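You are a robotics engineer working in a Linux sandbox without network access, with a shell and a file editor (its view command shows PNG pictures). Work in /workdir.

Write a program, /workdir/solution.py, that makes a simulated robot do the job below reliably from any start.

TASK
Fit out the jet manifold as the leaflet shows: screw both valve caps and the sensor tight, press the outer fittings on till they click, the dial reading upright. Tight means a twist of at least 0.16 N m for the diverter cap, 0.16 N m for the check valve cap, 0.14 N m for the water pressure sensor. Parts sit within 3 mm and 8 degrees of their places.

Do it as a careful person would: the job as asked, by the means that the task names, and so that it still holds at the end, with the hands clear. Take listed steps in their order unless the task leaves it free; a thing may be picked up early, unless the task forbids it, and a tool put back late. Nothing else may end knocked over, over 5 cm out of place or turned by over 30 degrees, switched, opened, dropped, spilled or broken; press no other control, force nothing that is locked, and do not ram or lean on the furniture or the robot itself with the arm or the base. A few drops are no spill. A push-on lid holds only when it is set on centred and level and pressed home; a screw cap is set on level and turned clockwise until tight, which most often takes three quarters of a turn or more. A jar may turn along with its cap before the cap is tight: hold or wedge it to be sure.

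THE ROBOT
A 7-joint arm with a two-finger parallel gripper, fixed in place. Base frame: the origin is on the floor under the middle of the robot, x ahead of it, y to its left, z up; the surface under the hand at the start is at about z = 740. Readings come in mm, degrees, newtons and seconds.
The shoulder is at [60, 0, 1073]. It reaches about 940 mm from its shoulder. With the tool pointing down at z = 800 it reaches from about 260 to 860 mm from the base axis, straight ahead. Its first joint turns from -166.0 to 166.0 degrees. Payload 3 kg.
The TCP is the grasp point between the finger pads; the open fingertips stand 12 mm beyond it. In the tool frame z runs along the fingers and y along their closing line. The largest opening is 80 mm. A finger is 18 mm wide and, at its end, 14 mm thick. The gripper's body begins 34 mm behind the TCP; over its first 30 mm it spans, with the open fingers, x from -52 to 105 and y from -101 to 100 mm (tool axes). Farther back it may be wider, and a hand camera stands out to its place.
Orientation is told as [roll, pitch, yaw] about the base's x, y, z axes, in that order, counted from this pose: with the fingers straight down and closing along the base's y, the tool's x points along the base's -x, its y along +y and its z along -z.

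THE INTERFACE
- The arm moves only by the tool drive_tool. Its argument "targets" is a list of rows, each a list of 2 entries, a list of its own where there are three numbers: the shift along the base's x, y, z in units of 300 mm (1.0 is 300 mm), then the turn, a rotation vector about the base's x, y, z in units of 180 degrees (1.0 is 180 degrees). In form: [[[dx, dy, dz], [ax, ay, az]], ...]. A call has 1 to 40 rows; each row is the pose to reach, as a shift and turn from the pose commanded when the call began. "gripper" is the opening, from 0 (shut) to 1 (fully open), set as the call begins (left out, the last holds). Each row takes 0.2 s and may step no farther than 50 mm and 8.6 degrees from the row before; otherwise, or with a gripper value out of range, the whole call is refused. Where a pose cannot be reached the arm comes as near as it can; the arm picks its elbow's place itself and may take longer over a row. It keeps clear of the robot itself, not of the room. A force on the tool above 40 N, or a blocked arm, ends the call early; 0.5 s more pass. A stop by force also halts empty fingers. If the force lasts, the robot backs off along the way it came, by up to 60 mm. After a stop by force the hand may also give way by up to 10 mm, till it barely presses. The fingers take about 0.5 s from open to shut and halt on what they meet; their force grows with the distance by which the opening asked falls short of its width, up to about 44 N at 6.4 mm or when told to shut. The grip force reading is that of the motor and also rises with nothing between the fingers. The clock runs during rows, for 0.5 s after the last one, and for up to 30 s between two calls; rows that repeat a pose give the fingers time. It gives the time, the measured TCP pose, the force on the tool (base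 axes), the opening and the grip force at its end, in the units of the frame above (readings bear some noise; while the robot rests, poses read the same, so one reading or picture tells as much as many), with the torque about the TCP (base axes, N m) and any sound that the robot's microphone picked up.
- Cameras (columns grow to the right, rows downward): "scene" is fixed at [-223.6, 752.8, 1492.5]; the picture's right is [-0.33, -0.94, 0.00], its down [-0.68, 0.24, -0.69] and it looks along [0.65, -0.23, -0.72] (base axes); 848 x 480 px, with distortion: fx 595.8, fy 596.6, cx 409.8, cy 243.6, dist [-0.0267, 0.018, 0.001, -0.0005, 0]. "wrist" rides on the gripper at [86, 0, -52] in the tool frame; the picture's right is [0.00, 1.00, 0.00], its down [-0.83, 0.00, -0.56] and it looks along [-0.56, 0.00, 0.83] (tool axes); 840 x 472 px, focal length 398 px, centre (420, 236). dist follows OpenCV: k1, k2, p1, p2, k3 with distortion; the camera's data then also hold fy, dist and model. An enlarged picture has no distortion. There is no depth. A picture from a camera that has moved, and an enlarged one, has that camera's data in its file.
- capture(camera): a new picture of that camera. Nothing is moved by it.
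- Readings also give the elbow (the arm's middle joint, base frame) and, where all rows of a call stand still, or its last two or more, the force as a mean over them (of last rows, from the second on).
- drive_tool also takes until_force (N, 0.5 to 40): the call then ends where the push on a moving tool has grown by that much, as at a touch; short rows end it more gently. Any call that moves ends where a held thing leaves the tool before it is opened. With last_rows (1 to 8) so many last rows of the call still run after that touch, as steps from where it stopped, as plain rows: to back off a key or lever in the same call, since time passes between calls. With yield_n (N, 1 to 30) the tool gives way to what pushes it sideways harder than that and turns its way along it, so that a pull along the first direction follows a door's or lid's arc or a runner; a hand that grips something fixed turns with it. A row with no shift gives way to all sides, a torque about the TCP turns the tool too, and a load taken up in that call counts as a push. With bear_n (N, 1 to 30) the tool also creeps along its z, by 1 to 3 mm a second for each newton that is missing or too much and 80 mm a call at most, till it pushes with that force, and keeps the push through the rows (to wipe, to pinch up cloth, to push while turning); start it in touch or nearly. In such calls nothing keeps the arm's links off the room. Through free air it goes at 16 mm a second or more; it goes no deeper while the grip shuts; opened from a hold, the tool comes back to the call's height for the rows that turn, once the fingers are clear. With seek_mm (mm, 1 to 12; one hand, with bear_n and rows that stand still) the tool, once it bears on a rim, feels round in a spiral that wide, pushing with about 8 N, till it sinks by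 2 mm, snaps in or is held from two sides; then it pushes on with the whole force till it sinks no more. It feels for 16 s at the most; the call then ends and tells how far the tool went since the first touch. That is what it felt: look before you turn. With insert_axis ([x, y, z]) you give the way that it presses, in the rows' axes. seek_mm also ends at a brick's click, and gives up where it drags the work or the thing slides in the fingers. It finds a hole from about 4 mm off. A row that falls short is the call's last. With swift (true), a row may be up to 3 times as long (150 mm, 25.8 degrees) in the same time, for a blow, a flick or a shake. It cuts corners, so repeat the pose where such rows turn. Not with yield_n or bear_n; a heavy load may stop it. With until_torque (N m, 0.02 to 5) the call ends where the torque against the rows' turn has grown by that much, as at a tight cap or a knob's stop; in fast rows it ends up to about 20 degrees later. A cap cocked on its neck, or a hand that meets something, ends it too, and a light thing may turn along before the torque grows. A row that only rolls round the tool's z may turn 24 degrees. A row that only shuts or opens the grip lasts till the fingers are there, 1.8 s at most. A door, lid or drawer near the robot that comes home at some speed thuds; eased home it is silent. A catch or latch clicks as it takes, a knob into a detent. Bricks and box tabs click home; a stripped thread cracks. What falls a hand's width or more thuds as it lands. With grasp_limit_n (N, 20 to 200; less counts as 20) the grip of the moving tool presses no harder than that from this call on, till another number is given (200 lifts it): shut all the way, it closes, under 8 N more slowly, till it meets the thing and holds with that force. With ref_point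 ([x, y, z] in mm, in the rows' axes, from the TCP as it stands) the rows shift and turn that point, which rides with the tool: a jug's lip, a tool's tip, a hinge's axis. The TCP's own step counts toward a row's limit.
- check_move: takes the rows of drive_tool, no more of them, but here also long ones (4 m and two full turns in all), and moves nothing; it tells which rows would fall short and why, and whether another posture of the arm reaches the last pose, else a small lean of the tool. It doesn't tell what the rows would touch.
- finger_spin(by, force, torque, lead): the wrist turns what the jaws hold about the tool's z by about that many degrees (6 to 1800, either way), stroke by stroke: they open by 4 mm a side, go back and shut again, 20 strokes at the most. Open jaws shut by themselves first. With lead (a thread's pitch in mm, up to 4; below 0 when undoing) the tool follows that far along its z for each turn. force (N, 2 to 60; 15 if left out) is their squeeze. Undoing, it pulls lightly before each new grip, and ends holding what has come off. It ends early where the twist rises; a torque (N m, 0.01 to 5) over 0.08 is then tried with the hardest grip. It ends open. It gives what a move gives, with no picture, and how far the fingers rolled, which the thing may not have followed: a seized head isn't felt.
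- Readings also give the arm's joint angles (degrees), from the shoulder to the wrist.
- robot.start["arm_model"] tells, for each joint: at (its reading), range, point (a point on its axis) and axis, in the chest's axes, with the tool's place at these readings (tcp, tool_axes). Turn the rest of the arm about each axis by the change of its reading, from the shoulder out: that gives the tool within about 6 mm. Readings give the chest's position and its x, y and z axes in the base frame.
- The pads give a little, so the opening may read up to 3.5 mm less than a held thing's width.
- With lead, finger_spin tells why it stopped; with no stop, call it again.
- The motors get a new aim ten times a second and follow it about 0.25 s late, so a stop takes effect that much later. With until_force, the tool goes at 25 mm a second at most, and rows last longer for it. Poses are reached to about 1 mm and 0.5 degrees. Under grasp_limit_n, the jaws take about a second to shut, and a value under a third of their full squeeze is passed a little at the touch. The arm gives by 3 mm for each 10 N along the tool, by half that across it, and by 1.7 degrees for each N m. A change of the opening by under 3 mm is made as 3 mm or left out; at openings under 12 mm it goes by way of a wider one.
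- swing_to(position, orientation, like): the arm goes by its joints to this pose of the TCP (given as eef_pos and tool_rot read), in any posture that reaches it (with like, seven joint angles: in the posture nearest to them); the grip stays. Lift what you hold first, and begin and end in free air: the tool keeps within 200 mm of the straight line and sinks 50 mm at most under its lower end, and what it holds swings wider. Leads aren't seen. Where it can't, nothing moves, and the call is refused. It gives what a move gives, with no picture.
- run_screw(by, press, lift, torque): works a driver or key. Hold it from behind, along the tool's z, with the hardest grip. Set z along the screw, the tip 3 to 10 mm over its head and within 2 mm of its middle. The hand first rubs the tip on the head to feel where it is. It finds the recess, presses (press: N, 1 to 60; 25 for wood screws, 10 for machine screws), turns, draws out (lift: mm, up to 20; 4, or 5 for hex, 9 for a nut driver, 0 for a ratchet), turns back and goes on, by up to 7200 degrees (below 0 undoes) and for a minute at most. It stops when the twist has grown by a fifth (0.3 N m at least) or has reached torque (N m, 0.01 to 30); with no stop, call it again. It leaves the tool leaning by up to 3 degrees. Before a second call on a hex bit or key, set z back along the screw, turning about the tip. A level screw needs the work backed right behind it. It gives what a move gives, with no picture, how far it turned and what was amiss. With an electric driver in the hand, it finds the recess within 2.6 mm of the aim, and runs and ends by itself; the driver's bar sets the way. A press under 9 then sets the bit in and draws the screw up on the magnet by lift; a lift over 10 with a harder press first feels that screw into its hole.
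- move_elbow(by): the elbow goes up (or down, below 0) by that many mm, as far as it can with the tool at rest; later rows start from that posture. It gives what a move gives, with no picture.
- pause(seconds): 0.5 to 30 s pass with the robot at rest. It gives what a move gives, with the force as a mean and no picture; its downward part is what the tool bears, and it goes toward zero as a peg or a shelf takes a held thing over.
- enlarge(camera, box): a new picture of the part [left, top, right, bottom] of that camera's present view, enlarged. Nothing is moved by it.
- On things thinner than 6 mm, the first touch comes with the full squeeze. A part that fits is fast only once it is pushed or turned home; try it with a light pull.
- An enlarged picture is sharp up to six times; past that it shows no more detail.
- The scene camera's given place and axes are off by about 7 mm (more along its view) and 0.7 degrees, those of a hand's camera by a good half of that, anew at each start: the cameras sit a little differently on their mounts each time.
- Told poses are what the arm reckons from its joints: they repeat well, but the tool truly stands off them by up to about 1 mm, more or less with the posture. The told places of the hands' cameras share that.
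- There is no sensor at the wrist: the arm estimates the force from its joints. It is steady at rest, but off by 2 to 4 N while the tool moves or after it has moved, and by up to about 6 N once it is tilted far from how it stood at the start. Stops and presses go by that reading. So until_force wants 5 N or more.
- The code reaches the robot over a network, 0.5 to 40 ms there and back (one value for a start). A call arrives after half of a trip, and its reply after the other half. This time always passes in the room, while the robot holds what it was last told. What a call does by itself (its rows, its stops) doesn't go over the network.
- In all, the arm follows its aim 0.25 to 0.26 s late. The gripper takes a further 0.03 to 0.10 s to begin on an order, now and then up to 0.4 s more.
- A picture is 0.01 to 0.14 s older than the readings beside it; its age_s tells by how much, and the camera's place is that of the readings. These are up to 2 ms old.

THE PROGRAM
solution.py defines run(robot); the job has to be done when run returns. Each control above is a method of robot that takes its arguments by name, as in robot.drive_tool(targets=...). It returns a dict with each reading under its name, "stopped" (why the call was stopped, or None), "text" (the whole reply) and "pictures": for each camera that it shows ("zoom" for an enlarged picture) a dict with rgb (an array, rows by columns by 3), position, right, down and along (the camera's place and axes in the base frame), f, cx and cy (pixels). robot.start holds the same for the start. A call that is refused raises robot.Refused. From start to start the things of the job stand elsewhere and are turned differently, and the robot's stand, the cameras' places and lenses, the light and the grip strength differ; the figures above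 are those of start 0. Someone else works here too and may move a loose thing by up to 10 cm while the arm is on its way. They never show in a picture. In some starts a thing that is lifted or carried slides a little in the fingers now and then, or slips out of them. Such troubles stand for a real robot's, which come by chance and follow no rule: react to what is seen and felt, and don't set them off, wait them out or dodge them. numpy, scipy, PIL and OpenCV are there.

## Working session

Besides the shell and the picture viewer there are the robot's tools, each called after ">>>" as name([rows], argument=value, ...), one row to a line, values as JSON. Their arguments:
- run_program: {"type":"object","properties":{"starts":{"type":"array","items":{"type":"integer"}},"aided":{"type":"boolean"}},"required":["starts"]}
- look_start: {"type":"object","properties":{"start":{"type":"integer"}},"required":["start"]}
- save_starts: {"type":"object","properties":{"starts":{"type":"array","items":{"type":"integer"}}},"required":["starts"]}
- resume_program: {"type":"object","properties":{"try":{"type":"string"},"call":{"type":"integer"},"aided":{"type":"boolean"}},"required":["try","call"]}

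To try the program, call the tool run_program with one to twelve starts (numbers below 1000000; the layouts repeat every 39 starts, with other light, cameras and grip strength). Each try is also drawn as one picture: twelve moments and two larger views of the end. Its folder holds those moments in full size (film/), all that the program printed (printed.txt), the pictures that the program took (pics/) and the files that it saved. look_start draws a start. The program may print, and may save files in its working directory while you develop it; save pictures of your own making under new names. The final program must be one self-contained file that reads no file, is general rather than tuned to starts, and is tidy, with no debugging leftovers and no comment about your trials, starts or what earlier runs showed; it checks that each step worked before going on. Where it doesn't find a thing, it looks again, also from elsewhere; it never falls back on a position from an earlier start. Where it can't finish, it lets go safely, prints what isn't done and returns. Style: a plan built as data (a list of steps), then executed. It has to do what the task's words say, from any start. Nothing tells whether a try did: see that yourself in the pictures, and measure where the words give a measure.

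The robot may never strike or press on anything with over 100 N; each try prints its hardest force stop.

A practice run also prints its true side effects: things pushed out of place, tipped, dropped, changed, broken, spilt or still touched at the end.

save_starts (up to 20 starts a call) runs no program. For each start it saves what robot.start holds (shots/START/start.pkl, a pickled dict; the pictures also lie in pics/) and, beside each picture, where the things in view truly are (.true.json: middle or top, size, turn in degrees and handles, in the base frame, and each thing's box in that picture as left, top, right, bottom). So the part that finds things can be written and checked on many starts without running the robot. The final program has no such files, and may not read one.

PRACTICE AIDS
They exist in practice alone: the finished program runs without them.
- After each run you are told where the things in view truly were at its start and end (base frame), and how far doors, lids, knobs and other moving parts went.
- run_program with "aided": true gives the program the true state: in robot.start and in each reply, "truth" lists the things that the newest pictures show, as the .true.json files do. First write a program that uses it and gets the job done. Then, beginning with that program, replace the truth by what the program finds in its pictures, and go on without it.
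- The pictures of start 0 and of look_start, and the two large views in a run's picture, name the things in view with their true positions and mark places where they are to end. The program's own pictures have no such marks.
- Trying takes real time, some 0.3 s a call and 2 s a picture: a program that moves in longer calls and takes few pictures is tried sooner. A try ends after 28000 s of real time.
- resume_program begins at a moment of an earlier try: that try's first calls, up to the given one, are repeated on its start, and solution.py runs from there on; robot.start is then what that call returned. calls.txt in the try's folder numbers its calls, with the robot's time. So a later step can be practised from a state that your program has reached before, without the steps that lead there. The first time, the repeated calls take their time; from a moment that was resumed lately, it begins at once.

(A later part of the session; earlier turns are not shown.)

```bash
cd /workdir; cat runs/020_start22/log.txt; echo ------; cat runs/020_start14/log.txt
```

```text
33 41s p11 choose diverter gate [2.2]
37 65s p12 look ter gate at(31.1 113.4 21.7) hand 0 moved(0.2 0.2 0.0)(0.0 0.0 0.0) err(0.1 -0.7 0.3) tilt 0/0 spin 0 0.46 0.43
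41 69s p13 reach ter gate at(31.0 113.6 21.8) hand 0 moved(0.0 0.0 0.0)(0.0 0.0 0.0) err(0.4 -0.6 0.4) tilt 0/0 spin 0 0.48 0.44
41 69s p13 spin ter gate at(31.0 113.6 21.8) hand 0 moved(0.0 0.0 0.0)(-0.0 0.0 -3.0) err(0.4 -0.6 0.4) tilt 0/0 spin -3 0.09 0.00
42 70s p13 shut ter gate at(31.0 113.6 21.8) hand 0 moved(0.0 0.0 0.0)(0.0 0.0 0.0) err(0.4 -0.6 -0.6) tilt 0/0 spin 0 9.00 10.00
48 78s p14 hover ter gate at(0.1 0.1 108.4) hand 0 moved(0.1 -0.1 0.1)(0.0 0.1 0.0) err(1.8 0.1 -0.0) tilt 0/0 spin -0 0.59 0.32
49 80s p14 entry ter gate at(0.8 -0.2 97.2) hand 0 moved(-0.2 0.5 11.3)(-0.0 -0.1 -0.0) err(0.9 0.2 -0.2) tilt 0/0 spin -0 0.00 0.00
50 81s p14 touch ter gate at(0.8 -0.3 90.6) hand 0 moved(-0.4 0.5 17.9)(0.0 0.0 0.0) err(1.1 0.2 0.2) tilt 0/0 spin -0 68.86 22.50
50 81s p14 MISHAP the diverter gate did not go in
76 112s p21 MISHAP the diverter gate is not to be seen
99 146s p28 MISHAP the diverter gate is not to be seen
------
37 67s p12 look ose barb at(277.7 112.8 12.0) hand 13 moved(-0.8 0.6 -0.1)(0.0 0.1 -0.1) err(0.0 0.1 0.7) tilt 96/97 0.66 0.47
41 71s p13 reach ose barb at(277.7 112.8 11.8) hand 13 moved(0.0 0.0 0.0)(0.0 0.0 0.0) err(-66.5 54.3 -10.6) tilt 96/96 0.44 -0.19
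42 73s p13 shut ose barb at(277.7 112.8 11.8) hand 13 moved(0.0 0.0 0.0)(0.0 0.0 0.0) err(-66.5 54.3 -10.6) tilt 96/96 0.00 24.00
42 73s p13 MISHAP the fingers missed the hose barb
68 101s p20 choose diverter gate [2.2]
72 117s p21 look ter gate at(-31.9 -243.3 21.7) hand 0 moved(-0.5 0.3 0.0)(0.0 0.0 0.0) err(0.3 -0.4 0.5) tilt 0/0 spin -1 0.49 0.49
76 121s p22 reach ter gate at(-31.9 -243.2 21.1) hand 0 moved(0.0 0.0 0.0)(0.0 0.0 0.0) err(0.4 -0.4 -0.2) tilt 0/0 spin -1 0.50 0.47
76 121s p22 spin ter gate at(-31.9 -243.2 21.1) hand 0 moved(0.0 0.0 0.0)(-0.3 0.0 -178.0) err(0.4 -0.4 -0.2) tilt 0/0 spin 1 0.10 0.00
77 123s p22 shut ter gate at(-31.9 -243.2 21.1) hand 0 moved(0.0 0.0 0.0)(0.0 0.0 0.0) err(-0.3 0.3 -0.2) tilt 0/0 spin -2 8.90 10.00
83 129s p23 hover ter gate at(-0.0 0.9 108.3) hand 0 moved(-0.4 0.1 -0.3)(0.0 -0.3 0.0) err(0.8 0.4 -0.9) tilt 0/0 spin -4 0.50 0.28
84 129s p23 entry ter gate at(-0.6 -0.3 98.3) hand 0 moved(0.9 0.2 9.8)(-0.1 0.0 -0.0) err(-0.4 0.3 -1.0) tilt 0/0 spin -4 0.00 0.00
85 134s p23 touch ter gate at(-0.2 0.3 42.9) hand 0 moved(0.1 0.1 65.2)(0.0 0.0 0.0) err(0.4 0.4 -0.4) tilt 0/0 spin -4 21.17 22.50
93 141s p24 inspect diverter gate err(-0.2 0.7 0.5) tilt 0/0 spin -4
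93 141s p24 choose stem gland [3.3]
99 148s p25 look em gland at(-83.9 67.8 6.9) hand 6 moved(-0.9 0.1 -0.1)(0.0 0.0 0.0) err(-0.5 -0.2 -0.1) tilt 0/0 0.56 0.53
103 152s p26 reach em gland at(-83.9 67.8 7.2) hand 6 moved(0.0 0.0 0.0)(0.0 0.0 0.0) err(-0.5 -0.3 0.2) tilt 0/0 0.64 0.52
104 153s p26 shut em gland at(-83.9 67.8 7.2) hand 6 moved(0.0 0.0 0.0)(0.0 0.0 0.0) err(-0.5 0.7 0.2) tilt 0/0 16.60 18.00
110 162s p27 hover em gland at(-0.5 0.4 121.6) hand 6 moved(-0.1 0.0 0.1)(0.0 -0.0 0.0) err(-0.2 -0.2 0.6) tilt 1/0 0.65 0.27
111 163s p27 entry em gland at(-0.8 0.1 108.2) hand 6 moved(-1.6 -0.4 13.4)(-0.0 -0.0 0.1) err(0.0 0.2 0.2) tilt 1/0 0.00 0.00
112 166s p27 touch em gland at(0.1 0.2 70.1) hand 6 moved(-5.6 0.4 51.3)(-0.0 -0.0 0.1) err(-0.1 0.2 0.1) tilt 0/0 63.15 65.00
118 176s p28 inspect stem gland err(-0.2 -0.3 -0.0) tilt 0/0
118 176s p28 choose diverter cap [0.4]
122 182s p29 look rter cap at(299.4 -71.0 8.0) hand 0 moved(-0.1 0.4 0.0)(0.0 0.0 0.0) err(0.8 0.1 -0.0) tilt 0/0 0.63 0.45
126 186s p30 reach rter cap at(299.3 -71.0 8.0) hand 0 moved(0.0 0.0 0.0)(0.0 0.0 0.0) err(1.0 0.0 -0.1) tilt 0/0 0.63 0.37
127 188s p30 shut rter cap at(299.3 -71.0 8.0) hand 0 moved(0.0 0.0 0.0)(0.0 0.0 0.0) err(1.0 0.0 -0.1) tilt 0/0 59.20 60.00
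133 194s p31 hover rter cap at(-0.3 -0.5 123.6) hand 0 moved(-0.2 -0.0 -0.3)(0.0 0.2 -0.0) err(0.9 -0.3 0.5) tilt 0/0 0.62 0.28
134 195s p31 entry rter cap at(-0.1 -0.1 109.7) hand 0 moved(0.1 -0.2 13.6)(0.0 0.0 0.0) err(0.5 -0.0 -0.4) tilt 0/0 0.00 0.00
135 199s p31 touch rter cap at(-0.2 -0.2 73.9) hand 0 moved(-0.2 -0.2 49.4)(-0.1 0.0 0.0) err(0.7 -0.1 -0.2) tilt 0/0 65.87 66.00
138 202s p31 stroke 220 80 4.2
142 213s p31 spun err(0.2 -0.7 -0.2) tilt 0/0 z 81.3 mean force: [-0.15, -0.67, -0.47] fingers rolled: 80.0 strokes: 2
144 222s p31 spun err(0.2 -0.7 0.8) tilt 0/0 z 81.0 mean force: [-0.2, -0.5, -0.7] fingers rolled: 80.0 strokes: 2
146 232s p31 spun err(0.2 -0.7 1.8) tilt 0/0 z 79.5 mean force: [-0.37, -0.58, -1.22] fingers rolled: 80.0 strokes: 2
148 242s p31 spun err(0.2 -0.7 1.8) tilt 0/0 z 79.5 mean force: [-0.46, -0.59, -0.35] fingers rolled: 80.0 strokes: 2
150 252s p31 spun err(0.2 -0.7 2.8) tilt 0/0 z 79.0 mean force: [-1.08, -1.77, -1.28] fingers rolled: 80.0 strokes: 2
152 261s p31 spun err(0.2 -0.7 3.8) tilt 0/0 z 77.8 mean force: [-0.91, 0.36, -0.91] fingers rolled: 80.0 strokes: 2
154 271s p31 spun err(0.1 -0.7 3.8) tilt 0/0 z 77.1 mean force: [-1.63, -1.26, -0.67] fingers rolled: 80.0 strokes: 2
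156 281s p31 spun err(0.2 -0.7 4.8) tilt 0/0 z 76.8 mean force: [-1.02, -0.31, -0.89] fingers rolled: 80.0 strokes: 2
158 297s p31   ! finger_spin None the twist at the wrist rose to the torque asked for
158 297s p31 spun err(0.2 -0.6 5.8) tilt 0/0 z 75.9 mean force: [-0.84, -0.22, -0.07] fingers rolled: 60.0 strokes: 3 stopped: the twist at the wrist rose to the torque asked for
162 302s p32 inspect diverter cap err(-0.2 -0.3 -0.0) tilt 0/0
162 302s p32 choose valve handwheel [0.7]
166 306s p33 look andwheel at(59.5 -95.9 15.3) hand 6 moved(-0.2 0.5 0.0)(0.0 0.0 0.0) err(0.5 -1.0 -0.1) tilt 0/0 spin -1 0.49 0.52
170 309s p34 reach andwheel at(59.8 -96.0 15.3) hand 6 moved(0.0 0.0 0.0)(0.0 0.0 0.0) err(0.6 -0.8 -0.0) tilt 0/0 spin -1 0.49 0.47
170 309s p34 spin andwheel at(59.8 -96.0 15.3) hand 6 moved(0.0 0.0 0.0)(-0.2 0.0 -2.0) err(0.6 -0.8 -0.0) tilt 0/0 spin -3 0.09 0.00
171 311s p34 shut andwheel at(59.8 -96.0 15.3) hand 6 moved(0.0 0.0 0.0)(0.0 0.0 0.0) err(0.1 0.5 0.0) tilt 0/0 spin -1 37.00 36.00
177 316s p35 hover andwheel at(-0.0 0.6 124.4) hand 6 moved(-0.1 0.0 -0.2)(-0.0 -0.3 0.0) err(0.1 -0.6 0.1) tilt 0/0 spin -1 0.49 0.47
178 317s p35 entry andwheel at(0.0 0.3 116.5) hand 6 moved(0.9 -0.2 7.6)(0.0 0.0 0.0) err(-0.1 -0.3 0.2) tilt 0/0 spin -1 0.00 0.00
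179 318s p35 touch andwheel at(-0.1 0.7 110.4) hand 6 moved(1.3 0.1 13.7)(0.0 0.0 0.0) err(0.1 0.7 0.1) tilt 0/0 spin -1 95.17 84.00
180 320s p35 push 8.2 91.6 [-0.  0.  1.]
181 320s p35 push 5.2 88.7 [-0.  0.  0.]
182 321s p35 push 2.2 86.0 [-1.  0.  1.]
183 322s p35 push -0.8 85.3 [-0. -1.  5.]
184 323s p35 push -3.8 85.0 [-2.  0. 10.]
185 324s p35 push -6.8 84.9 [-1. -1. 15.]
186 325s p35 push -9.8 84.8 [-3. -1. 20.]
187 326s p35   ! drive_tool snap None
187 326s p35 push -12.8 83.9 [-6. -3. 25.]
193 332s p36 inspect valve handwheel err(-0.2 -0.3 -0.0) tilt 0/0 spin -1
193 332s p36 choose check valve poppet [3.2]
197 338s p37 look e poppet at(-27.1 -118.0 15.2) hand 0 moved(-0.3 0.1 0.0)(0.0 0.0 0.0) err(-0.0 -0.9 -0.0) tilt 0/0 0.67 0.48
201 342s p38 reach e poppet at(-27.0 -117.9 15.2) hand 0 moved(0.0 0.0 0.0)(0.0 0.0 0.0) err(0.1 -0.9 -0.1) tilt 0/0 0.67 0.47
202 343s p38 shut e poppet at(-27.0 -117.9 15.2) hand 0 moved(0.0 0.0 0.0)(0.0 0.0 0.0) err(-0.2 0.0 -0.1) tilt 0/0 10.70 12.00
208 352s p39 hover e poppet at(63.2 -0.4 104.9) hand 0 moved(-1.0 0.0 -0.6)(-0.0 -0.6 -0.0) err(0.2 -0.4 0.6) tilt 0/1 0.67 0.31
209 353s p39 entry e poppet at(64.1 0.2 91.5) hand 0 moved(0.1 -0.3 12.8)(0.1 0.0 -0.0) err(-0.7 -0.2 0.2) tilt 0/0 0.00 0.00
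210 356s p39 touch e poppet at(64.5 0.2 56.7) hand 0 moved(0.4 -0.2 47.6)(0.1 0.0 -0.0) err(-1.1 -0.3 -0.6) tilt 0/0 41.47 43.00
216 363s p40 inspect check valve poppet err(-0.1 0.7 -0.0) tilt 0/0
216 363s p40 choose coil spring [5.4]
222 370s p41 look l spring at(-103.6 141.0 19.0) hand 12 moved(0.1 0.2 -0.0)(0.0 0.0 0.0) err(-0.2 -0.2 0.0) tilt 0/0 0.63 0.56
226 373s p42 reach l spring at(-103.7 141.0 19.0) hand 12 moved(0.0 0.0 0.0)(0.0 0.0 0.0) err(-0.1 -0.2 -0.0) tilt 0/0 0.64 0.54
227 375s p42 shut l spring at(-103.7 141.0 19.0) hand 12 moved(0.0 0.0 0.0)(0.0 0.0 0.0) err(0.7 0.3 -0.2) tilt 0/0 20.00 21.00
232 382s p43 hover l spring at(63.4 -0.2 123.4) hand 12 moved(-0.3 0.0 -0.3)(0.0 0.0 -0.0) err(0.3 -0.2 0.4) tilt 0/0 0.62 0.51
233 382s p43 entry l spring at(63.5 0.5 107.4) hand 12 moved(3.6 -0.3 15.3)(0.0 0.0 0.0) err(0.5 -0.5 0.2) tilt 0/0 0.00 0.00
234 386s p43 touch l spring at(63.8 0.2 69.4) hand 12 moved(11.3 0.2 52.5)(0.0 0.0 0.0) err(0.6 -0.9 0.2) tilt 0/0 50.37 52.00
240 394s p44 inspect coil spring err(-1.1 0.7 -0.0) tilt 0/0
240 394s p44 choose check valve cap [4.9]
245 402s p45 look alve cap at(52.6 126.7 15.0) hand 18 moved(-0.5 0.9 -0.2)(0.0 0.0 0.0) err(0.4 -0.1 0.1) tilt 0/0 0.50 0.23
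251 408s p46 look alve cap at(52.4 126.9 14.9) hand 30 moved(0.1 -0.2 0.1)(0.0 0.0 0.0) err(0.2 -0.0 0.0) tilt 0/0 0.47 0.50
255 412s p47 reach alve cap at(52.4 126.8 14.6) hand 30 moved(0.0 0.0 0.0)(0.0 0.0 0.0) err(0.5 -0.0 -0.2) tilt 0/0 0.51 0.40
256 414s p47 shut alve cap at(52.4 126.8 14.6) hand 30 moved(0.0 0.0 0.0)(0.0 0.0 0.0) err(0.5 -0.0 -0.2) tilt 0/0 47.00 48.00
258 416s p47 MISHAP it found no way there; nothing moved
260 418s p47   ! drive_tool thud None
284 446s p54 choose check valve cap [4.9]
288 460s p55 look alve cap at(51.9 126.3 15.0) hand 18 moved(-0.7 0.9 -0.2)(0.0 0.0 0.0) err(0.8 -0.5 0.2) tilt 0/0 0.49 0.23
292 464s p56 reach alve cap at(52.1 126.3 15.2) hand 18 moved(0.0 0.0 0.0)(0.0 0.0 0.0) err(0.8 -0.6 0.4) tilt 0/0 0.52 0.31
293 465s p56 shut alve cap at(52.1 126.3 15.2) hand 18 moved(0.0 0.0 0.0)(0.0 0.0 0.0) err(0.8 -0.6 0.4) tilt 0/0 47.00 48.00
299 475s p57 hover alve cap at(64.1 -0.1 117.0) hand 18 moved(0.1 0.1 0.3)(-0.0 0.8 -0.0) err(0.6 0.6 0.1) tilt 0/1 0.54 0.45
300 476s p57 entry alve cap at(64.2 0.3 102.9) hand 18 moved(-4.6 0.4 13.6)(0.0 0.0 0.0) err(0.8 0.2 0.1) tilt 0/0 0.00 0.00
301 479s p57 touch alve cap at(65.0 0.4 81.5) hand 18 moved(-11.9 0.1 33.7)(0.1 0.0 0.1) err(0.5 0.1 0.7) tilt 0/0 66.48 66.00
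304 482s p57 stroke 220 80 3.4
310 498s p57 spun err(-0.3 0.6 1.5) tilt 0/0 z 91.9 mean force: [-0.35, -0.28, -0.91] fingers rolled: 80.0 strokes: 2
312 508s p57 spun err(-0.3 0.6 1.5) tilt 0/0 z 90.3 mean force: [-0.51, 0.03, -1.53] fingers rolled: 80.0 strokes: 2
314 518s p57 spun err(-0.3 0.6 2.5) tilt 0/0 z 90.3 mean force: [-0.78, -0.84, -0.61] fingers rolled: 80.0 strokes: 2
316 528s p57 spun err(-0.3 0.6 3.5) tilt 0/0 z 89.0 mean force: [-0.96, -0.93, -1.43] fingers rolled: 80.0 strokes: 2
318 539s p57 spun err(-0.3 0.6 3.5) tilt 0/0 z 88.8 mean force: [-1.0, -0.51, -0.83] fingers rolled: 80.0 strokes: 2
320 549s p57 spun err(-0.3 0.6 4.5) tilt 0/0 z 88.2 mean force: [0.6, -0.44, -0.55] fingers rolled: 80.0 strokes: 2
322 559s p57 spun err(-0.3 0.6 5.5) tilt 0/0 z 86.9 mean force: [-0.67, 0.06, -0.93] fingers rolled: 80.0 strokes: 2
324 569s p57 spun err(-0.3 0.6 5.5) tilt 0/0 z 87.2 mean force: [0.44, -0.96, -0.44] fingers rolled: 80.0 strokes: 2
326 579s p57 spun err(-0.3 0.6 6.5) tilt 0/0 z 86.1 mean force: [-1.58, -0.18, -1.6] fingers rolled: 80.0 strokes: 2
328 595s p57   ! finger_spin None the twist at the wrist rose to the torque asked for
328 595s p57 spun err(-0.7 -0.1 6.5) tilt 0/0 z 86.6 mean force: [-0.54, -1.02, -0.6] fingers rolled: 2.0 strokes: 2 stopped: the twist at the wrist rose to the torque asked for
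332 600s p58 inspect check valve cap err(-0.1 -0.3 -0.0) tilt 0/0
332 600s p58 choose hose barb [inf 6.7 inf]
337 606s p59 look ose barb at(258.6 -156.3 11.8) hand 49 moved(-0.2 -0.7 -0.2)(0.6 -0.0 -0.5) err(0.1 -0.0 0.9) tilt 96/97 0.66 0.48
341 610s p60 reach ose barb at(258.5 -156.1 11.6) hand 49 moved(0.0 0.0 0.0)(0.0 0.0 0.0) err(0.2 -0.3 0.7) tilt 96/98 0.70 0.49
342 611s p60 shut ose barb at(258.5 -156.1 11.6) hand 49 moved(0.0 0.0 0.0)(0.0 0.0 0.0) err(1.0 -0.3 0.0) tilt 96/98 15.50 16.00
348 621s p61 hover ose barb at(108.1 -0.3 107.9) hand 49 moved(-0.3 0.1 -0.1)(-0.0 0.7 0.0) err(0.5 -0.3 -0.2) tilt 2/1 spin 1 0.69 0.18
349 622s p61 entry ose barb at(108.3 -0.0 99.4) hand 49 moved(6.3 -0.0 5.2)(0.0 0.0 0.0) err(0.6 -0.1 0.4) tilt 2/0 spin 1 0.00 0.00
350 624s p61 touch ose barb at(108.6 0.3 83.7) hand 49 moved(18.4 -0.3 15.3)(-0.1 0.1 0.1) err(-0.2 0.1 0.2) tilt 1/0 spin 1 60.03 58.00
351 625s p61 push -1.0 59.8 [-1. -2.  8.]
352 626s p61 push -4.0 59.6 [-3. -2. 15.]
353 627s p61 push -7.0 59.3 [-3. -1. 21.]
354 628s p61   ! drive_tool snap None
354 628s p61 push -10.0 58.5 [-8. -1. 27.]
362 637s p62 inspect hose barb err(-0.1 -0.3 -0.0) tilt 0/0 spin 1
362 637s p62 choose hose barb [inf inf]
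366 642s p63 look ose barb at(-138.2 -164.3 11.9) hand 14 moved(0.2 0.8 -0.0)(0.0 0.2 0.1) err(1.7 -0.4 0.2) tilt 96/97 0.75 0.50
370 646s p64 reach ose barb at(-138.2 -164.3 11.9) hand 14 moved(0.0 0.0 0.0)(0.0 0.0 0.0) err(1.7 -0.4 0.2) tilt 96/97 0.73 0.54
371 648s p64 shut ose barb at(-138.2 -164.3 11.9) hand 14 moved(0.0 0.0 0.0)(0.0 0.0 0.0) err(1.9 0.6 0.1) tilt 97/97 15.50 16.00
375 651s p65 hover ose barb at(-69.7 -199.6 41.5) hand 15 moved(0.1 0.0 0.1)(0.0 -0.3 0.0) err(0.9 0.4 0.0) tilt 96/96 0.70 0.51
377 654s p65 down ose barb at(-69.4 -199.9 12.1) hand 15 moved(7.8 0.4 28.4)(0.0 0.0 0.0) err(1.7 0.5 0.4) tilt 96/96 0.16 0.00
380 657s p65 choose hose barb [inf inf]
384 662s p66 look ose barb at(-69.2 -200.2 11.9) hand 0 moved(0.0 0.3 0.0)(-0.0 1.2 0.1) err(0.7 -0.3 0.6) tilt 96/97 0.75 0.48
388 666s p67 reach ose barb at(-69.2 -200.2 11.9) hand 1 moved(0.0 0.0 0.0)(0.0 0.0 0.0) err(0.6 -0.3 0.6) tilt 96/97 0.76 0.46
389 667s p67 shut ose barb at(-69.2 -200.2 11.9) hand 1 moved(0.0 0.0 0.0)(0.0 0.0 0.0) err(1.5 0.2 0.6) tilt 96/97 15.50 16.00
393 670s p68 hover ose barb at(-70.2 -200.3 41.4) hand 0 moved(-0.0 0.0 0.0)(0.0 -0.3 0.0) err(0.7 -0.4 0.2) tilt 95/96 0.74 0.43
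395 672s p68 down ose barb at(-70.4 -200.0 12.3) hand 0 moved(-0.1 -0.2 29.2)(0.0 0.0 0.0) err(0.7 -0.1 1.0) tilt 95/96 0.35 0.00
398 675s p68 choose hose barb [inf inf]
402 683s p69 look ose barb at(-71.0 -199.8 11.9) hand 0 moved(0.4 0.6 0.0)(0.0 0.7 -0.1) err(-1.2 -0.5 0.6) tilt 96/95 0.65 0.49
406 687s p70 reach ose barb at(-71.0 -199.8 11.9) hand 1 moved(0.0 0.0 0.0)(0.0 0.0 0.0) err(-1.2 -0.5 0.7) tilt 96/94 0.67 0.45
407 688s p70 shut ose barb at(-71.0 -199.8 11.9) hand 1 moved(0.0 0.0 0.0)(0.0 0.0 0.0) err(-1.2 -0.5 0.7) tilt 96/94 15.50 16.00
411 691s p71 hover ose barb at(-70.5 -199.9 41.5) hand 1 moved(0.1 0.0 0.2)(-0.0 -0.1 0.0) err(-0.8 -0.1 0.3) tilt 98/96 0.61 0.34
413 693s p71 down ose barb at(-70.0 -200.3 12.8) hand 1 moved(0.6 -0.5 28.9)(0.0 0.0 0.0) err(-1.4 0.0 0.6) tilt 98/96 0.92 0.00
416 696s p71 choose hose barb [inf inf]
420 704s p72 look ose barb at(-69.5 -200.2 11.9) hand 0 moved(0.5 0.2 0.0)(0.0 1.1 -0.2) err(0.9 -0.2 0.6) tilt 96/97 0.76 0.47
424 708s p73 reach ose barb at(-69.4 -200.2 12.1) hand 1 moved(0.0 0.0 0.0)(0.0 0.0 0.0) err(0.8 -0.2 0.8) tilt 96/97 0.76 0.46
425 710s p73 shut ose barb at(-69.4 -200.2 12.1) hand 1 moved(0.0 0.0 0.0)(0.0 0.0 0.0) err(1.2 1.1 -0.2) tilt 98/97 15.50 16.00
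429 712s p74 hover ose barb at(-70.4 -200.0 42.2) hand 0 moved(-0.4 0.0 -0.3)(0.0 1.6 0.0) err(1.6 0.4 -1.1) tilt 97/98 0.61 0.42
431 715s p74 down ose barb at(-70.1 -199.7 10.4) hand 0 moved(-0.1 -0.1 31.5)(-0.1 -0.0 0.0) err(1.2 0.6 -0.9) tilt 97/96 -1.51 0.00
434 718s p74 choose hose barb [inf inf]
438 722s p75 look ose barb at(-69.7 -200.4 11.9) hand 0 moved(0.0 0.8 0.0)(-0.0 1.4 0.1) err(1.2 -0.2 0.6) tilt 96/97 0.75 0.48
442 726s p76 reach ose barb at(-69.6 -200.3 12.0) hand 1 moved(0.0 0.0 0.0)(0.0 0.0 0.0) err(1.1 -0.2 0.7) tilt 96/97 0.76 0.47
443 727s p76 shut ose barb at(-69.6 -200.3 12.0) hand 1 moved(0.0 0.0 0.0)(0.0 0.0 0.0) err(1.1 -0.2 0.7) tilt 96/97 15.50 16.00
447 730s p77 hover ose barb at(-69.6 -199.9 41.5) hand 0 moved(-0.0 0.1 0.1)(0.0 -0.2 0.1) err(0.9 0.1 0.2) tilt 95/96 0.73 0.43
449 732s p77 down ose barb at(-69.9 -200.2 12.1) hand 0 moved(-0.6 0.2 29.5)(0.0 0.0 0.0) err(1.3 0.1 0.8) tilt 96/96 0.27 0.00
452 736s p77 MISHAP found no way to bring the hose barb to its place
475 762s p84 choose hose barb [inf inf]
479 774s p85 look ose barb at(360.9 134.3 12.0) hand 10 moved(-0.5 0.2 0.0)(-0.0 0.5 0.3) err(-0.8 -0.2 0.7) tilt 96/95 0.65 0.42
483 778s p86 reach ose barb at(360.9 134.4 12.0) hand 10 moved(0.0 0.0 0.0)(0.0 0.0 0.0) err(-0.9 -0.3 0.7) tilt 96/94 0.66 0.37
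484 780s p86 shut ose barb at(360.9 134.4 12.0) hand 10 moved(0.0 0.0 0.0)(0.0 0.0 0.0) err(-0.8 -0.1 -0.3) tilt 97/94 15.50 16.00
490 789s p87 hover ose barb at(389.9 -309.8 41.9) hand 9 moved(0.0 0.0 0.0)(0.0 0.0 0.0) err(-1.2 0.2 0.6) tilt 99/96 0.00 0.00
492 792s p87 down ose barb at(389.9 -310.2 12.7) hand 9 moved(-2.5 -3.6 28.9)(0.0 0.0 0.0) err(-1.2 -0.2 0.3) tilt 99/96 0.81 0.00
495 795s p87 choose hose barb [ 6. inf]
499 801s p88 look ose barb at(387.9 -308.9 11.9) hand 45 moved(1.3 1.3 1.4)(-0.9 0.1 1.0) err(-0.3 -0.2 0.6) tilt 96/96 0.67 0.49
503 805s p89 reach ose barb at(388.1 -308.8 11.8) hand 45 moved(0.0 0.0 0.0)(0.0 0.0 0.0) err(-0.1 -0.3 0.6) tilt 96/97 0.70 0.48
504 806s p89 shut ose barb at(388.1 -308.8 11.8) hand 45 moved(0.0 0.0 0.0)(0.0 0.0 0.0) err(0.6 -0.3 -0.1) tilt 97/97 15.50 16.00
510 816s p90 hover ose barb at(142.0 -0.3 108.4) hand 52 moved(-0.5 0.1 -0.3)(-0.0 1.5 0.1) err(0.1 0.2 1.1) tilt 1/1 spin 0 0.67 -0.01
511 817s p90 entry ose barb at(142.1 0.1 99.4) hand 52 moved(6.8 -0.2 5.0)(0.0 0.0 0.0) err(-0.6 -0.4 0.4) tilt 1/0 spin 0 0.00 0.00
512 819s p90 touch ose barb at(142.4 0.4 82.8) hand 52 moved(20.1 -0.3 14.9)(0.0 -0.0 -0.1) err(-0.5 -0.2 1.0) tilt 1/0 spin 0 59.20 58.00
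513 820s p90 push -1.8 59.2 [-1. -1.  6.]
514 821s p90 push -4.8 59.1 [-2. -1. 12.]
515 822s p90 push -7.8 59.0 [-4. -1. 19.]
516 822s p90   ! drive_tool snap None
516 822s p90 push -10.8 58.3 [-9. -3. 25.]
524 832s p91 inspect hose barb err(-0.1 -0.3 -0.0) tilt 0/0 spin 0
524 832s p91 choose blanking stopper [7.]
528 837s p92 look  stopper at(219.6 -263.3 12.1) hand 36 moved(-0.6 0.4 -0.5)(0.8 -0.2 -1.1) err(1.2 0.3 0.9) tilt 90/89 0.53 0.37
532 840s p93 reach  stopper at(219.9 -263.4 12.0) hand 36 moved(0.0 0.0 0.0)(0.0 0.0 0.0) err(1.1 0.2 0.7) tilt 90/89 0.53 0.38
533 842s p93 shut  stopper at(219.9 -263.4 12.0) hand 36 moved(0.0 0.0 0.0)(0.0 0.0 0.0) err(1.1 0.2 0.7) tilt 90/89 20.40 22.00
539 850s p94 hover  stopper at(175.9 0.2 102.7) hand 54 moved(0.0 0.0 0.1)(-0.0 -0.0 0.0) err(1.1 0.5 1.2) tilt 1/0 spin 0 0.56 0.06
540 850s p94 entry  stopper at(175.7 0.5 95.0) hand 54 moved(6.0 -0.1 4.8)(0.0 -0.0 -0.1) err(0.4 -0.2 1.1) tilt 1/0 spin 0 0.00 0.00
541 852s p94 touch  stopper at(176.2 -0.0 89.9) hand 54 moved(10.6 -0.0 7.3)(0.0 0.0 0.0) err(1.1 0.5 1.7) tilt 1/0 spin 0 70.88 58.00
542 853s p94 push 9.9 68.2 [-0.  0.  0.]
543 854s p94 push 6.9 65.2 [-0. -1.  0.]
544 855s p94 push 3.9 62.7 [ 1. -0.  0.]
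545 856s p94 push 0.9 60.9 [0. 0. 4.]
546 856s p94 push -2.1 60.7 [-4. -0. 11.]
547 857s p94 push -5.1 60.6 [-4.  1. 17.]
548 858s p94 push -8.1 60.5 [-5. -0. 21.]
549 859s p94   ! drive_tool snap None
549 859s p94 push -11.1 58.2 [-7.  0. 26.]
555 867s p95 inspect blanking stopper err(-0.0 -0.3 -0.0) tilt 0/0 spin 1
555 867s p95 choose hose barb [inf]
560 874s p96 look ose barb at(-69.8 -200.4 11.9) hand 0 moved(0.5 0.6 0.0)(-0.0 1.1 0.2) err(0.5 -0.7 0.6) tilt 96/97 0.75 0.48
564 878s p97 reach ose barb at(-69.8 -200.3 12.1) hand 1 moved(0.0 0.0 0.0)(0.0 0.0 0.0) err(0.4 -0.7 0.8) tilt 96/97 0.76 0.46
565 879s p97 shut ose barb at(-69.8 -200.3 12.1) hand 1 moved(0.0 0.0 0.0)(0.0 0.0 0.0) err(1.2 -0.2 0.8) tilt 96/97 15.50 16.00
569 882s p98 hover ose barb at(-70.3 -200.5 41.5) hand 0 moved(-0.3 0.0 -0.1)(-0.0 -0.3 -0.0) err(0.9 -0.6 0.2) tilt 95/96 0.74 0.43
571 884s p98 down ose barb at(-70.4 -200.1 12.3) hand 0 moved(-0.2 -0.4 29.1)(0.0 0.0 0.0) err(0.8 -0.1 1.0) tilt 95/96 0.48 0.00
574 888s p98 choose hose barb [inf]
578 896s p99 look ose barb at(-71.3 -200.1 11.9) hand 0 moved(0.8 0.4 0.0)(0.0 0.8 -0.3) err(-1.6 -0.2 0.6) tilt 96/96 0.64 0.49
582 900s p100 reach ose barb at(-71.4 -200.1 11.9) hand 0 moved(0.0 0.0 0.0)(0.0 0.0 0.0) err(-1.7 -0.3 0.6) tilt 96/94 0.67 0.45
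583 901s p100 shut ose barb at(-71.4 -200.1 11.9) hand 0 moved(0.0 0.0 0.0)(0.0 0.0 0.0) err(-1.7 -0.3 0.6) tilt 96/94 15.50 16.00
587 904s p101 hover ose barb at(-69.8 -200.0 41.5) hand 1 moved(-0.1 0.0 -0.0)(-0.0 0.0 0.0) err(-1.0 -0.2 0.3) tilt 98/96 0.58 0.32
589 906s p101 down ose barb at(-69.8 -200.1 12.5) hand 1 moved(0.7 0.0 29.0)(0.3 -0.0 -0.0) err(-1.1 -0.1 0.2) tilt 98/96 0.54 0.00
592 909s p101 choose hose barb [inf]
596 917s p102 look ose barb at(-69.0 -199.8 11.9) hand 0 moved(0.8 0.2 0.0)(0.0 1.2 -0.3) err(0.3 -0.1 0.6) tilt 96/97 0.75 0.47
600 921s p103 reach ose barb at(-68.9 -199.9 12.0) hand 1 moved(0.0 0.0 0.0)(0.0 0.0 0.0) err(0.2 -0.2 0.7) tilt 96/97 0.75 0.46
601 922s p103 shut ose barb at(-68.9 -199.9 12.0) hand 1 moved(0.0 0.0 0.0)(0.0 0.0 0.0) err(1.1 0.3 0.7) tilt 97/97 15.50 16.00
605 925s p104 hover ose barb at(-70.5 -200.3 41.7) hand 0 moved(-0.1 0.1 0.1)(0.0 -0.1 0.0) err(1.0 -0.3 0.5) tilt 95/96 0.72 0.43
607 928s p104 down ose barb at(-70.4 -199.7 12.2) hand 0 moved(0.3 -0.3 29.7)(0.0 0.0 0.0) err(1.1 -0.7 0.9) tilt 96/96 0.31 0.00
610 930s p104 choose hose barb [inf]
614 938s p105 look ose barb at(-70.7 -199.3 11.9) hand 0 moved(0.1 0.5 0.0)(0.0 0.9 0.0) err(-0.7 -0.7 0.6) tilt 96/95 0.64 0.48
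618 942s p106 reach ose barb at(-70.7 -199.3 11.8) hand 1 moved(0.0 0.0 0.0)(0.0 0.0 0.0) err(-0.7 -0.7 0.6) tilt 96/94 0.68 0.45
619 944s p106 shut ose barb at(-70.7 -199.3 11.8) hand 1 moved(0.0 0.0 0.0)(0.0 0.0 0.0) err(-1.2 0.1 0.6) tilt 96/94 15.50 16.00
623 946s p107 hover ose barb at(-69.8 -199.9 41.3) hand 1 moved(-0.1 0.0 -0.0)(-0.0 0.3 0.0) err(-1.1 -0.2 0.1) tilt 98/95 0.58 0.33
625 949s p107 down ose barb at(-70.1 -200.3 12.3) hand 1 moved(0.9 -0.0 29.0)(0.1 -0.4 0.0) err(-1.5 -0.0 0.1) tilt 98/96 0.42 0.00
628 952s p107 choose hose barb [inf]
632 956s p108 look ose barb at(-69.9 -199.4 11.9) hand 0 moved(-0.6 0.6 0.0)(-0.0 1.0 -0.0) err(-0.9 -0.7 0.7) tilt 96/95 0.65 0.48
636 960s p109 reach ose barb at(-69.9 -199.5 11.9) hand 1 moved(0.0 0.0 0.0)(0.0 0.0 0.0) err(-0.9 -0.7 0.7) tilt 96/94 0.68 0.45
637 961s p109 shut ose barb at(-69.9 -199.5 11.9) hand 1 moved(0.0 0.0 0.0)(0.0 0.0 0.0) err(-1.4 0.2 -0.3) tilt 96/94 15.50 16.00
641 964s p110 hover ose barb at(-69.9 -199.4 42.3) hand 1 moved(-0.2 0.0 -0.2)(-0.0 0.5 0.0) err(-1.4 0.2 0.0) tilt 98/95 0.58 0.32
643 967s p110 down ose barb at(-70.1 -199.5 12.2) hand 1 moved(0.7 0.1 29.9)(0.0 0.0 0.0) err(-1.6 0.1 -0.1) tilt 98/96 0.23 0.00
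646 970s p110 MISHAP found no way to bring the hose barb to its place
669 996s p117 choose hose barb [inf]
673 1005s p118 look ose barb at(-69.4 -198.3 11.8) hand 1 moved(-0.5 -0.2 0.0)(-0.0 0.6 -0.1) err(-0.4 -0.5 0.6) tilt 96/96 0.65 0.49
677 1009s p119 reach ose barb at(-69.5 -198.4 11.8) hand 0 moved(0.0 0.0 0.0)(0.0 0.0 0.0) err(-0.5 -0.5 0.6) tilt 96/94 0.67 0.46
678 1010s p119 shut ose barb at(-69.5 -198.4 11.8) hand 0 moved(0.0 0.0 0.0)(0.0 0.0 0.0) err(-1.0 0.3 0.6) tilt 96/94 15.50 16.00
682 1013s p120 hover ose barb at(-69.7 -200.2 42.0) hand 2 moved(-0.1 0.0 -0.0)(-0.0 0.3 0.0) err(-1.0 0.1 0.8) tilt 98/96 0.60 0.37
684 1015s p120 down ose barb at(-69.3 -200.4 12.1) hand 2 moved(0.6 -0.2 29.9)(0.0 0.0 0.0) err(-0.9 0.5 -0.1) tilt 98/96 0.13 0.00
687 1018s p120 choose hose barb [inf]
691 1022s p121 look ose barb at(-70.0 -200.1 11.9) hand 0 moved(0.4 0.6 -0.0)(-0.0 0.8 0.2) err(-1.3 -0.2 0.7) tilt 96/95 0.64 0.47
695 1026s p122 reach ose barb at(-69.9 -200.1 11.9) hand 1 moved(0.0 0.0 0.0)(0.0 0.0 0.0) err(-1.3 -0.1 0.7) tilt 96/94 0.67 0.44
696 1027s p122 shut ose barb at(-69.9 -200.1 11.9) hand 1 moved(0.0 0.0 0.0)(0.0 0.0 0.0) err(-1.3 -0.1 0.7) tilt 96/94 15.50 16.00
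700 1030s p123 hover ose barb at(-70.0 -199.4 42.2) hand 2 moved(-0.0 0.0 0.1)(-0.0 0.0 0.0) err(-1.4 0.2 1.0) tilt 99/96 0.60 0.34
702 1032s p123 down ose barb at(-70.0 -200.5 12.9) hand 2 moved(1.3 -1.0 29.4)(0.0 0.0 0.0) err(-1.5 0.2 0.6) tilt 99/96 1.00 0.00
705 1035s p123 choose hose barb [inf]
709 1039s p124 look ose barb at(-69.4 -198.9 11.9) hand 0 moved(-1.3 1.1 0.0)(-0.0 0.5 -0.2) err(-0.7 -0.1 0.6) tilt 96/96 0.65 0.49
713 1043s p125 reach ose barb at(-69.6 -199.0 11.8) hand 0 moved(0.0 0.0 0.0)(0.0 0.0 0.0) err(-0.9 -0.1 0.6) tilt 96/94 0.68 0.46
714 1044s p125 shut ose barb at(-69.6 -199.0 11.8) hand 0 moved(0.0 0.0 0.0)(0.0 0.0 0.0) err(-0.9 -0.1 0.6) tilt 96/94 15.50 16.00
718 1047s p126 hover ose barb at(-69.5 -199.7 41.8) hand 2 moved(-0.0 0.0 0.0)(-0.0 0.0 0.0) err(-0.7 -0.2 0.6) tilt 98/96 0.60 0.34
720 1050s p126 down ose barb at(-69.8 -200.0 12.4) hand 2 moved(1.2 -0.0 29.4)(0.0 0.0 0.0) err(-1.1 -0.2 0.2) tilt 98/96 0.52 0.00
723 1052s p126 choose hose barb [inf]
727 1056s p127 look ose barb at(-69.2 -199.3 11.9) hand 0 moved(-0.8 0.3 0.0)(0.0 0.6 -0.3) err(-0.3 -0.4 0.6) tilt 96/95 0.65 0.49
731 1060s p128 reach ose barb at(-69.4 -199.4 11.7) hand 1 moved(0.0 0.0 0.0)(0.0 0.0 0.0) err(-0.4 -0.5 0.5) tilt 96/95 0.66 0.45
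732 1062s p128 shut ose barb at(-69.4 -199.4 11.7) hand 1 moved(0.0 0.0 0.0)(0.0 0.0 0.0) err(-0.9 0.4 0.5) tilt 97/95 15.50 16.00
736 1064s p129 hover ose barb at(-69.7 -200.1 41.7) hand 1 moved(-0.1 0.0 -0.1)(-0.0 -0.1 0.0) err(-1.1 0.0 -0.6) tilt 98/96 0.61 0.35
738 1067s p129 down ose barb at(-69.9 -200.2 12.0) hand 1 moved(0.5 0.1 29.6)(0.0 0.0 0.0) err(-1.2 0.0 -0.2) tilt 98/96 0.07 0.00
741 1070s p129 choose hose barb [inf]
745 1078s p130 look ose barb at(-70.1 -200.4 11.9) hand 0 moved(-0.3 0.0 -0.0)(0.0 1.2 -0.2) err(1.6 -0.0 0.6) tilt 96/97 0.75 0.48
749 1082s p131 reach ose barb at(-70.1 -200.5 11.8) hand 1 moved(0.0 0.0 0.0)(0.0 0.0 0.0) err(1.5 -0.1 0.5) tilt 96/97 0.76 0.46
750 1083s p131 shut ose barb at(-70.1 -200.5 11.8) hand 1 moved(0.0 0.0 0.0)(0.0 0.0 0.0) err(1.5 -0.1 0.5) tilt 96/97 15.50 16.00
754 1086s p132 hover ose barb at(-70.0 -199.9 41.8) hand 0 moved(-0.3 0.1 -0.2)(0.0 -0.0 0.0) err(1.2 0.3 0.5) tilt 95/96 0.74 0.43
756 1088s p132 down ose barb at(-70.1 -199.5 11.9) hand 0 moved(-0.2 -0.3 29.7)(0.0 0.0 0.0) err(1.1 0.7 0.7) tilt 95/96 -0.04 0.00
759 1091s p132 MISHAP found no way to bring the hose barb to its place
782 1117s p139 choose hose barb [inf]
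786 1127s p140 look ose barb at(-70.3 -199.9 11.9) hand 0 moved(0.2 0.4 -0.0)(0.0 0.9 -0.4) err(0.6 -0.1 0.5) tilt 96/98 0.76 0.47
790 1131s p141 reach ose barb at(-70.1 -200.1 12.0) hand 1 moved(0.0 0.0 0.0)(0.0 0.0 0.0) err(0.5 -0.2 0.7) tilt 96/97 0.76 0.47
791 1132s p141 shut ose barb at(-70.1 -200.1 12.0) hand 1 moved(0.0 0.0 0.0)(0.0 0.0 0.0) err(1.9 -0.6 -0.3) tilt 96/97 15.50 16.00
795 1135s p142 hover ose barb at(-70.7 -200.1 42.0) hand 0 moved(-0.3 0.0 -0.3)(0.0 -0.2 0.0) err(1.9 0.5 -0.3) tilt 95/96 0.72 0.44
797 1138s p142 down ose barb at(-70.2 -199.7 11.6) hand 0 moved(0.5 -0.1 30.1)(0.0 -0.0 0.1) err(1.7 -0.3 -0.7) tilt 95/96 -0.40 0.00
800 1141s p142 choose hose barb [inf]
804 1145s p143 look ose barb at(-70.0 -200.3 11.9) hand 0 moved(-0.1 0.6 0.0)(0.0 1.2 -0.4) err(1.4 -0.0 0.6) tilt 96/97 0.75 0.48
808 1148s p144 reach ose barb at(-70.0 -200.2 11.8) hand 1 moved(0.0 0.0 0.0)(0.0 0.0 0.0) err(1.3 0.0 0.5) tilt 96/97 0.76 0.47
809 1150s p144 shut ose barb at(-70.0 -200.2 11.8) hand 1 moved(0.0 0.0 0.0)(0.0 0.0 0.0) err(1.3 0.0 0.5) tilt 96/97 15.50 16.00
813 1152s p145 hover ose barb at(-70.0 -200.3 41.8) hand 0 moved(-0.2 0.1 -0.1)(0.0 -0.1 0.0) err(1.4 -0.0 0.5) tilt 95/96 0.74 0.43
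815 1155s p145 down ose barb at(-69.8 -200.1 11.9) hand 0 moved(0.1 0.0 29.9)(0.0 0.0 0.0) err(1.2 0.1 0.6) tilt 95/96 -0.06 0.00
818 1158s p145 choose hose barb [inf]
822 1162s p146 look ose barb at(-69.9 -200.3 11.9) hand 0 moved(-0.1 0.1 0.0)(0.0 1.1 -0.2) err(1.3 -0.1 0.6) tilt 96/97 0.76 0.47
826 1166s p147 reach ose barb at(-69.8 -200.4 11.9) hand 1 moved(0.0 0.0 0.0)(0.0 0.0 0.0) err(1.3 -0.2 0.6) tilt 96/97 0.76 0.46
827 1167s p147 shut ose barb at(-69.8 -200.4 11.9) hand 1 moved(0.0 0.0 0.0)(0.0 0.0 0.0) err(1.3 -0.2 0.6) tilt 96/97 15.50 16.00
831 1170s p148 hover ose barb at(-70.1 -200.0 41.3) hand 0 moved(0.0 0.1 0.3)(0.0 -0.1 0.0) err(0.5 -0.2 0.0) tilt 95/96 0.73 0.42
833 1172s p148 down ose barb at(-70.0 -200.0 12.0) hand 0 moved(0.2 0.1 29.6)(0.0 0.0 0.0) err(1.2 0.2 0.7) tilt 95/96 0.13 0.00
836 1175s p148 choose hose barb [inf]
840 1183s p149 look ose barb at(-70.3 -199.8 11.9) hand 0 moved(0.2 0.3 0.0)(0.0 0.7 -0.2) err(-1.5 -0.6 0.6) tilt 96/95 0.64 0.49
844 1187s p150 reach ose barb at(-70.3 -199.8 11.8) hand 1 moved(0.0 0.0 0.0)(0.0 0.0 0.0) err(-1.5 -0.6 0.6) tilt 96/94 0.67 0.45
845 1188s p150 shut ose barb at(-70.3 -199.8 11.8) hand 1 moved(0.0 0.0 0.0)(0.0 0.0 0.0) err(-0.6 -0.1 0.6) tilt 96/94 15.50 16.00
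849 1191s p151 hover ose barb at(-70.1 -200.1 41.9) hand 1 moved(-0.1 0.0 -0.1)(-0.0 -0.0 0.0) err(-1.3 -0.2 0.7) tilt 98/96 0.58 0.34
851 1193s p151 down ose barb at(-70.1 -199.8 12.6) hand 1 moved(0.6 0.3 29.2)(0.0 0.0 0.0) err(-0.4 0.0 0.3) tilt 98/96 0.75 0.00
854 1196s p151 choose hose barb [inf]
858 1200s p152 look ose barb at(-70.3 -199.7 11.9) hand 0 moved(0.1 0.1 0.0)(-0.0 0.7 -0.4) err(-1.3 -0.6 0.6) tilt 96/95 0.65 0.49
862 1204s p153 reach ose barb at(-70.4 -199.8 11.9) hand 1 moved(0.0 0.0 0.0)(0.0 0.0 0.0) err(-1.5 -0.6 0.7) tilt 96/94 0.67 0.45
863 1205s p153 shut ose barb at(-70.4 -199.8 11.9) hand 1 moved(0.0 0.0 0.0)(0.0 0.0 0.0) err(-1.5 -0.6 -0.3) tilt 96/94 15.50 16.00
867 1208s p154 hover ose barb at(-69.8 -200.0 42.0) hand 2 moved(-0.2 0.0 -0.1)(-0.0 0.5 0.0) err(-1.1 -0.1 0.8) tilt 98/95 0.58 0.34
869 1210s p154 down ose barb at(-69.8 -200.2 12.3) hand 2 moved(0.7 -0.1 29.6)(0.0 0.0 0.0) err(-1.2 0.0 0.0) tilt 98/96 0.35 0.00
872 1213s p154 MISHAP found no way to bring the hose barb to its place
```

```bash
cd /workdir; sed -n '255,261p' runs/020_start14/calls.txt | cut -c1-330; cat tmp/lib.py; grep -E "MISHAP|!|choose" runs/020_start8/log.txt | cut -c1-120 | head -50; python3 - <<'E'
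import json,glob
for f in sorted(glob.glob('runs/020_start14/*'))[:12]: print(f)
E
```

```text
255 411.8 s capture
256 413.6 s drive_tool
257 414.5 s drive_tool
258 415.9 s drive_tool
259 416.6 s drive_tool
260 417.7 s drive_tool
261 418.9 s drive_tool
import sys,json,pickle,glob,time,os
for f in sorted(glob.glob('/workdir/src/[a-x]_*.py')): exec(compile(open(f).read(),f,'exec'))
np.set_printoptions(suppress=True,linewidth=200)
KINDS={k.name:k for k in (GATE,GLAND,DIVERTER_CAP,HANDWHEEL,POPPET,SPRING,CHECK_CAP,BARB,STOPPER,GAUGE,SENSOR,DRAIN_CAP)}
def true_pose(t,off=0):
    k=KINDS[t['name']]; L=t['size'][2]
    if t['tilt']<20: R=about(Z,t['yaw'])
    else: R=about(Z,t['yaw']+off+(-180 if k is SENSOR else 90 if k is GAUGE else -90))@about(Y,t['tilt'])@about(Z,90)
    return pose(np.array(t['centre'])-R[:,2]*L/2,R)
def start(i): return pickle.load(open(f'/workdir/shots/{i}/start.pkl','rb'))
def truth(i):
    T={}
    for cam in ('scene','wrist'):
        for t in json.load(open(f'/workdir/shots/{i}/pics/000_{cam}.true.json'))['things']:
            if 'centre' in t: T[t['name'],tuple(t['centre'])]=t
    return list(T.values())
def montage(ims,cols,path):
    h=max(i.shape[0] for i in ims); w=max(i.shape[1] for i in ims); rows=-(-len(ims)//cols); out=np.zeros((h*rows,w*cols,3),np.uint8)
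    for k,i in enumerate(ims): out[k//cols*h:k//cols*h+i.shape[0],k%cols*w:k%cols*w+i.shape[1]]=i
    cv2.imwrite(path,out[...,::-1])
def exactM(i):
    x,y,yaw,ex=pickle.load(open('/workdir/tmp/mpose.pkl','rb'))[i%39]
    if i%39==5: y=36
    R=about(Z,yaw)[:2,:2]; o={-90:(665,36.6),-45:(338.3,673.5),-135:(573.5,-384.9)}[yaw]
    d=(np.array([x,y])-o)@R; d=np.round(d/50)*50
    return pose([*(o+R@d),740],about(Z,yaw))
def overlay(pic,rgb,solids,col=(255,0,255),scale=1):
    for s in solids:
        c=s.corners
        if ((c-pic.camera[:3,3])@pic.camera[:3,2]).min()<15: continue
        q=(pic.project(c)+.5)*scale-.5
        if len(c)==8:
            for a in range(8):
                for b in (1,2,4):
                    if not a&b: cv2.line(rgb,*[tuple(np.int32(np.clip(q[k],-1e5,1e5)*16)) for k in (a,a|b)],col,1,cv2.LINE_AA,4)
        else:
            cv2.polylines(rgb,[cv2.convexHull(np.int32(q*16)),np.int32(q[len(q)//2:]*16)],True,col,1,cv2.LINE_AA,4)
    return rgb
def survey(i,recal=True):
    d=pickle.load(open(sorted(glob.glob(f'/workdir/runs/*_start{i}/survey.pkl'))[-1],'rb'))
    P=[]; table=Picture(d['start']['pictures']['scene'],None).table
    for s in d['shots']:
        p=Picture(s,table); p.rgb=s['rgb']; P.append(p)
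        for finger in np.split(fingers(80),2):
            fill(p.open,p.project((finger[:,None]+grid(*[(-1.5,1.5)]*3)).reshape(-1,3),d['seat']),0)
    if recal: d['frame'],d['mount'],d['e']=calibrate(P,d['second'])
    for p in P: p.camera=inverse(d['frame'])@p.told@d['mount']
    return P,d

class FakeArm:
    def __init__(s,i): s.kinematics=Kinematics(start(i)); s.frame=exactM(i)
def layout(i):
    M=exactM(i); leaf=pickle.load(open('/workdir/tmp/leaf.pkl','rb'))
    parts=[Part(KINDS[t['name']],inverse(M)@true_pose(t,90*(i==38 and 'sensor' in t['name']))) for t in truth(i) if t['name'] in KINDS]
    return parts,[STAND,*(leaflet(*leaf[i]) if i in leaf else leaflet(85,180,0,425))]
33 41s p11 choose diverter gate [2.6]
58 91s p15 choose stem gland [7.4]
83 119s p19 choose diverter cap [1.6]
126 255s p22   ! finger_spin None the twist at the wrist rose to the torque asked for
130 259s p23 choose valve handwheel [1.9]
151 283s p26   ! drive_tool snap None
157 289s p27 choose check valve poppet [3.4]
180 318s p31 choose coil spring [4.1]
203 347s p35 choose check valve cap [0.4]
248 487s p38   ! finger_spin None the twist at the wrist rose to the torque asked for
252 493s p39 choose hose barb [7.4 7.7 8.9]
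274 524s p42   ! drive_tool snap None
282 533s p43 choose hose barb [7.9 9.1]
291 546s p45 MISHAP the fingers missed the hose barb
317 577s p52 choose hose barb [8.1 8.6]
339 613s p55   ! drive_tool snap None
347 621s p56 choose blanking stopper [6.1]
368 647s p59   ! drive_tool snap None
376 656s p60 choose hose barb [4.5]
397 681s p63   ! drive_tool snap None
405 690s p64 choose pressure gauge [inf]
425 714s p67 choose pressure gauge [inf]
443 737s p70 choose pressure gauge [inf]
461 761s p73 choose pressure gauge [inf]
479 780s p76 choose pressure gauge [inf]
497 802s p79 MISHAP found no way to bring the pressure gauge to its place
520 831s p86 choose pressure gauge [inf]
538 858s p89 choose pressure gauge [inf]
556 877s p92 choose pressure gauge [inf]
574 898s p95 choose pressure gauge [inf]
592 916s p98 choose pressure gauge [inf]
610 934s p101 MISHAP found no way to bring the pressure gauge to its place
633 962s p108 choose pressure gauge [inf]
651 986s p111 choose pressure gauge [inf]
669 1004s p114 choose pressure gauge [inf]
687 1022s p117 choose pressure gauge [inf]
705 1040s p120 choose pressure gauge [inf]
723 1061s p123 MISHAP found no way to bring the pressure gauge to its place
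runs/020_start14/calls.txt
runs/020_start14/film
runs/020_start14/film.png
runs/020_start14/log.txt
runs/020_start14/pics
runs/020_start14/printed.txt
runs/020_start14/solution.py
```

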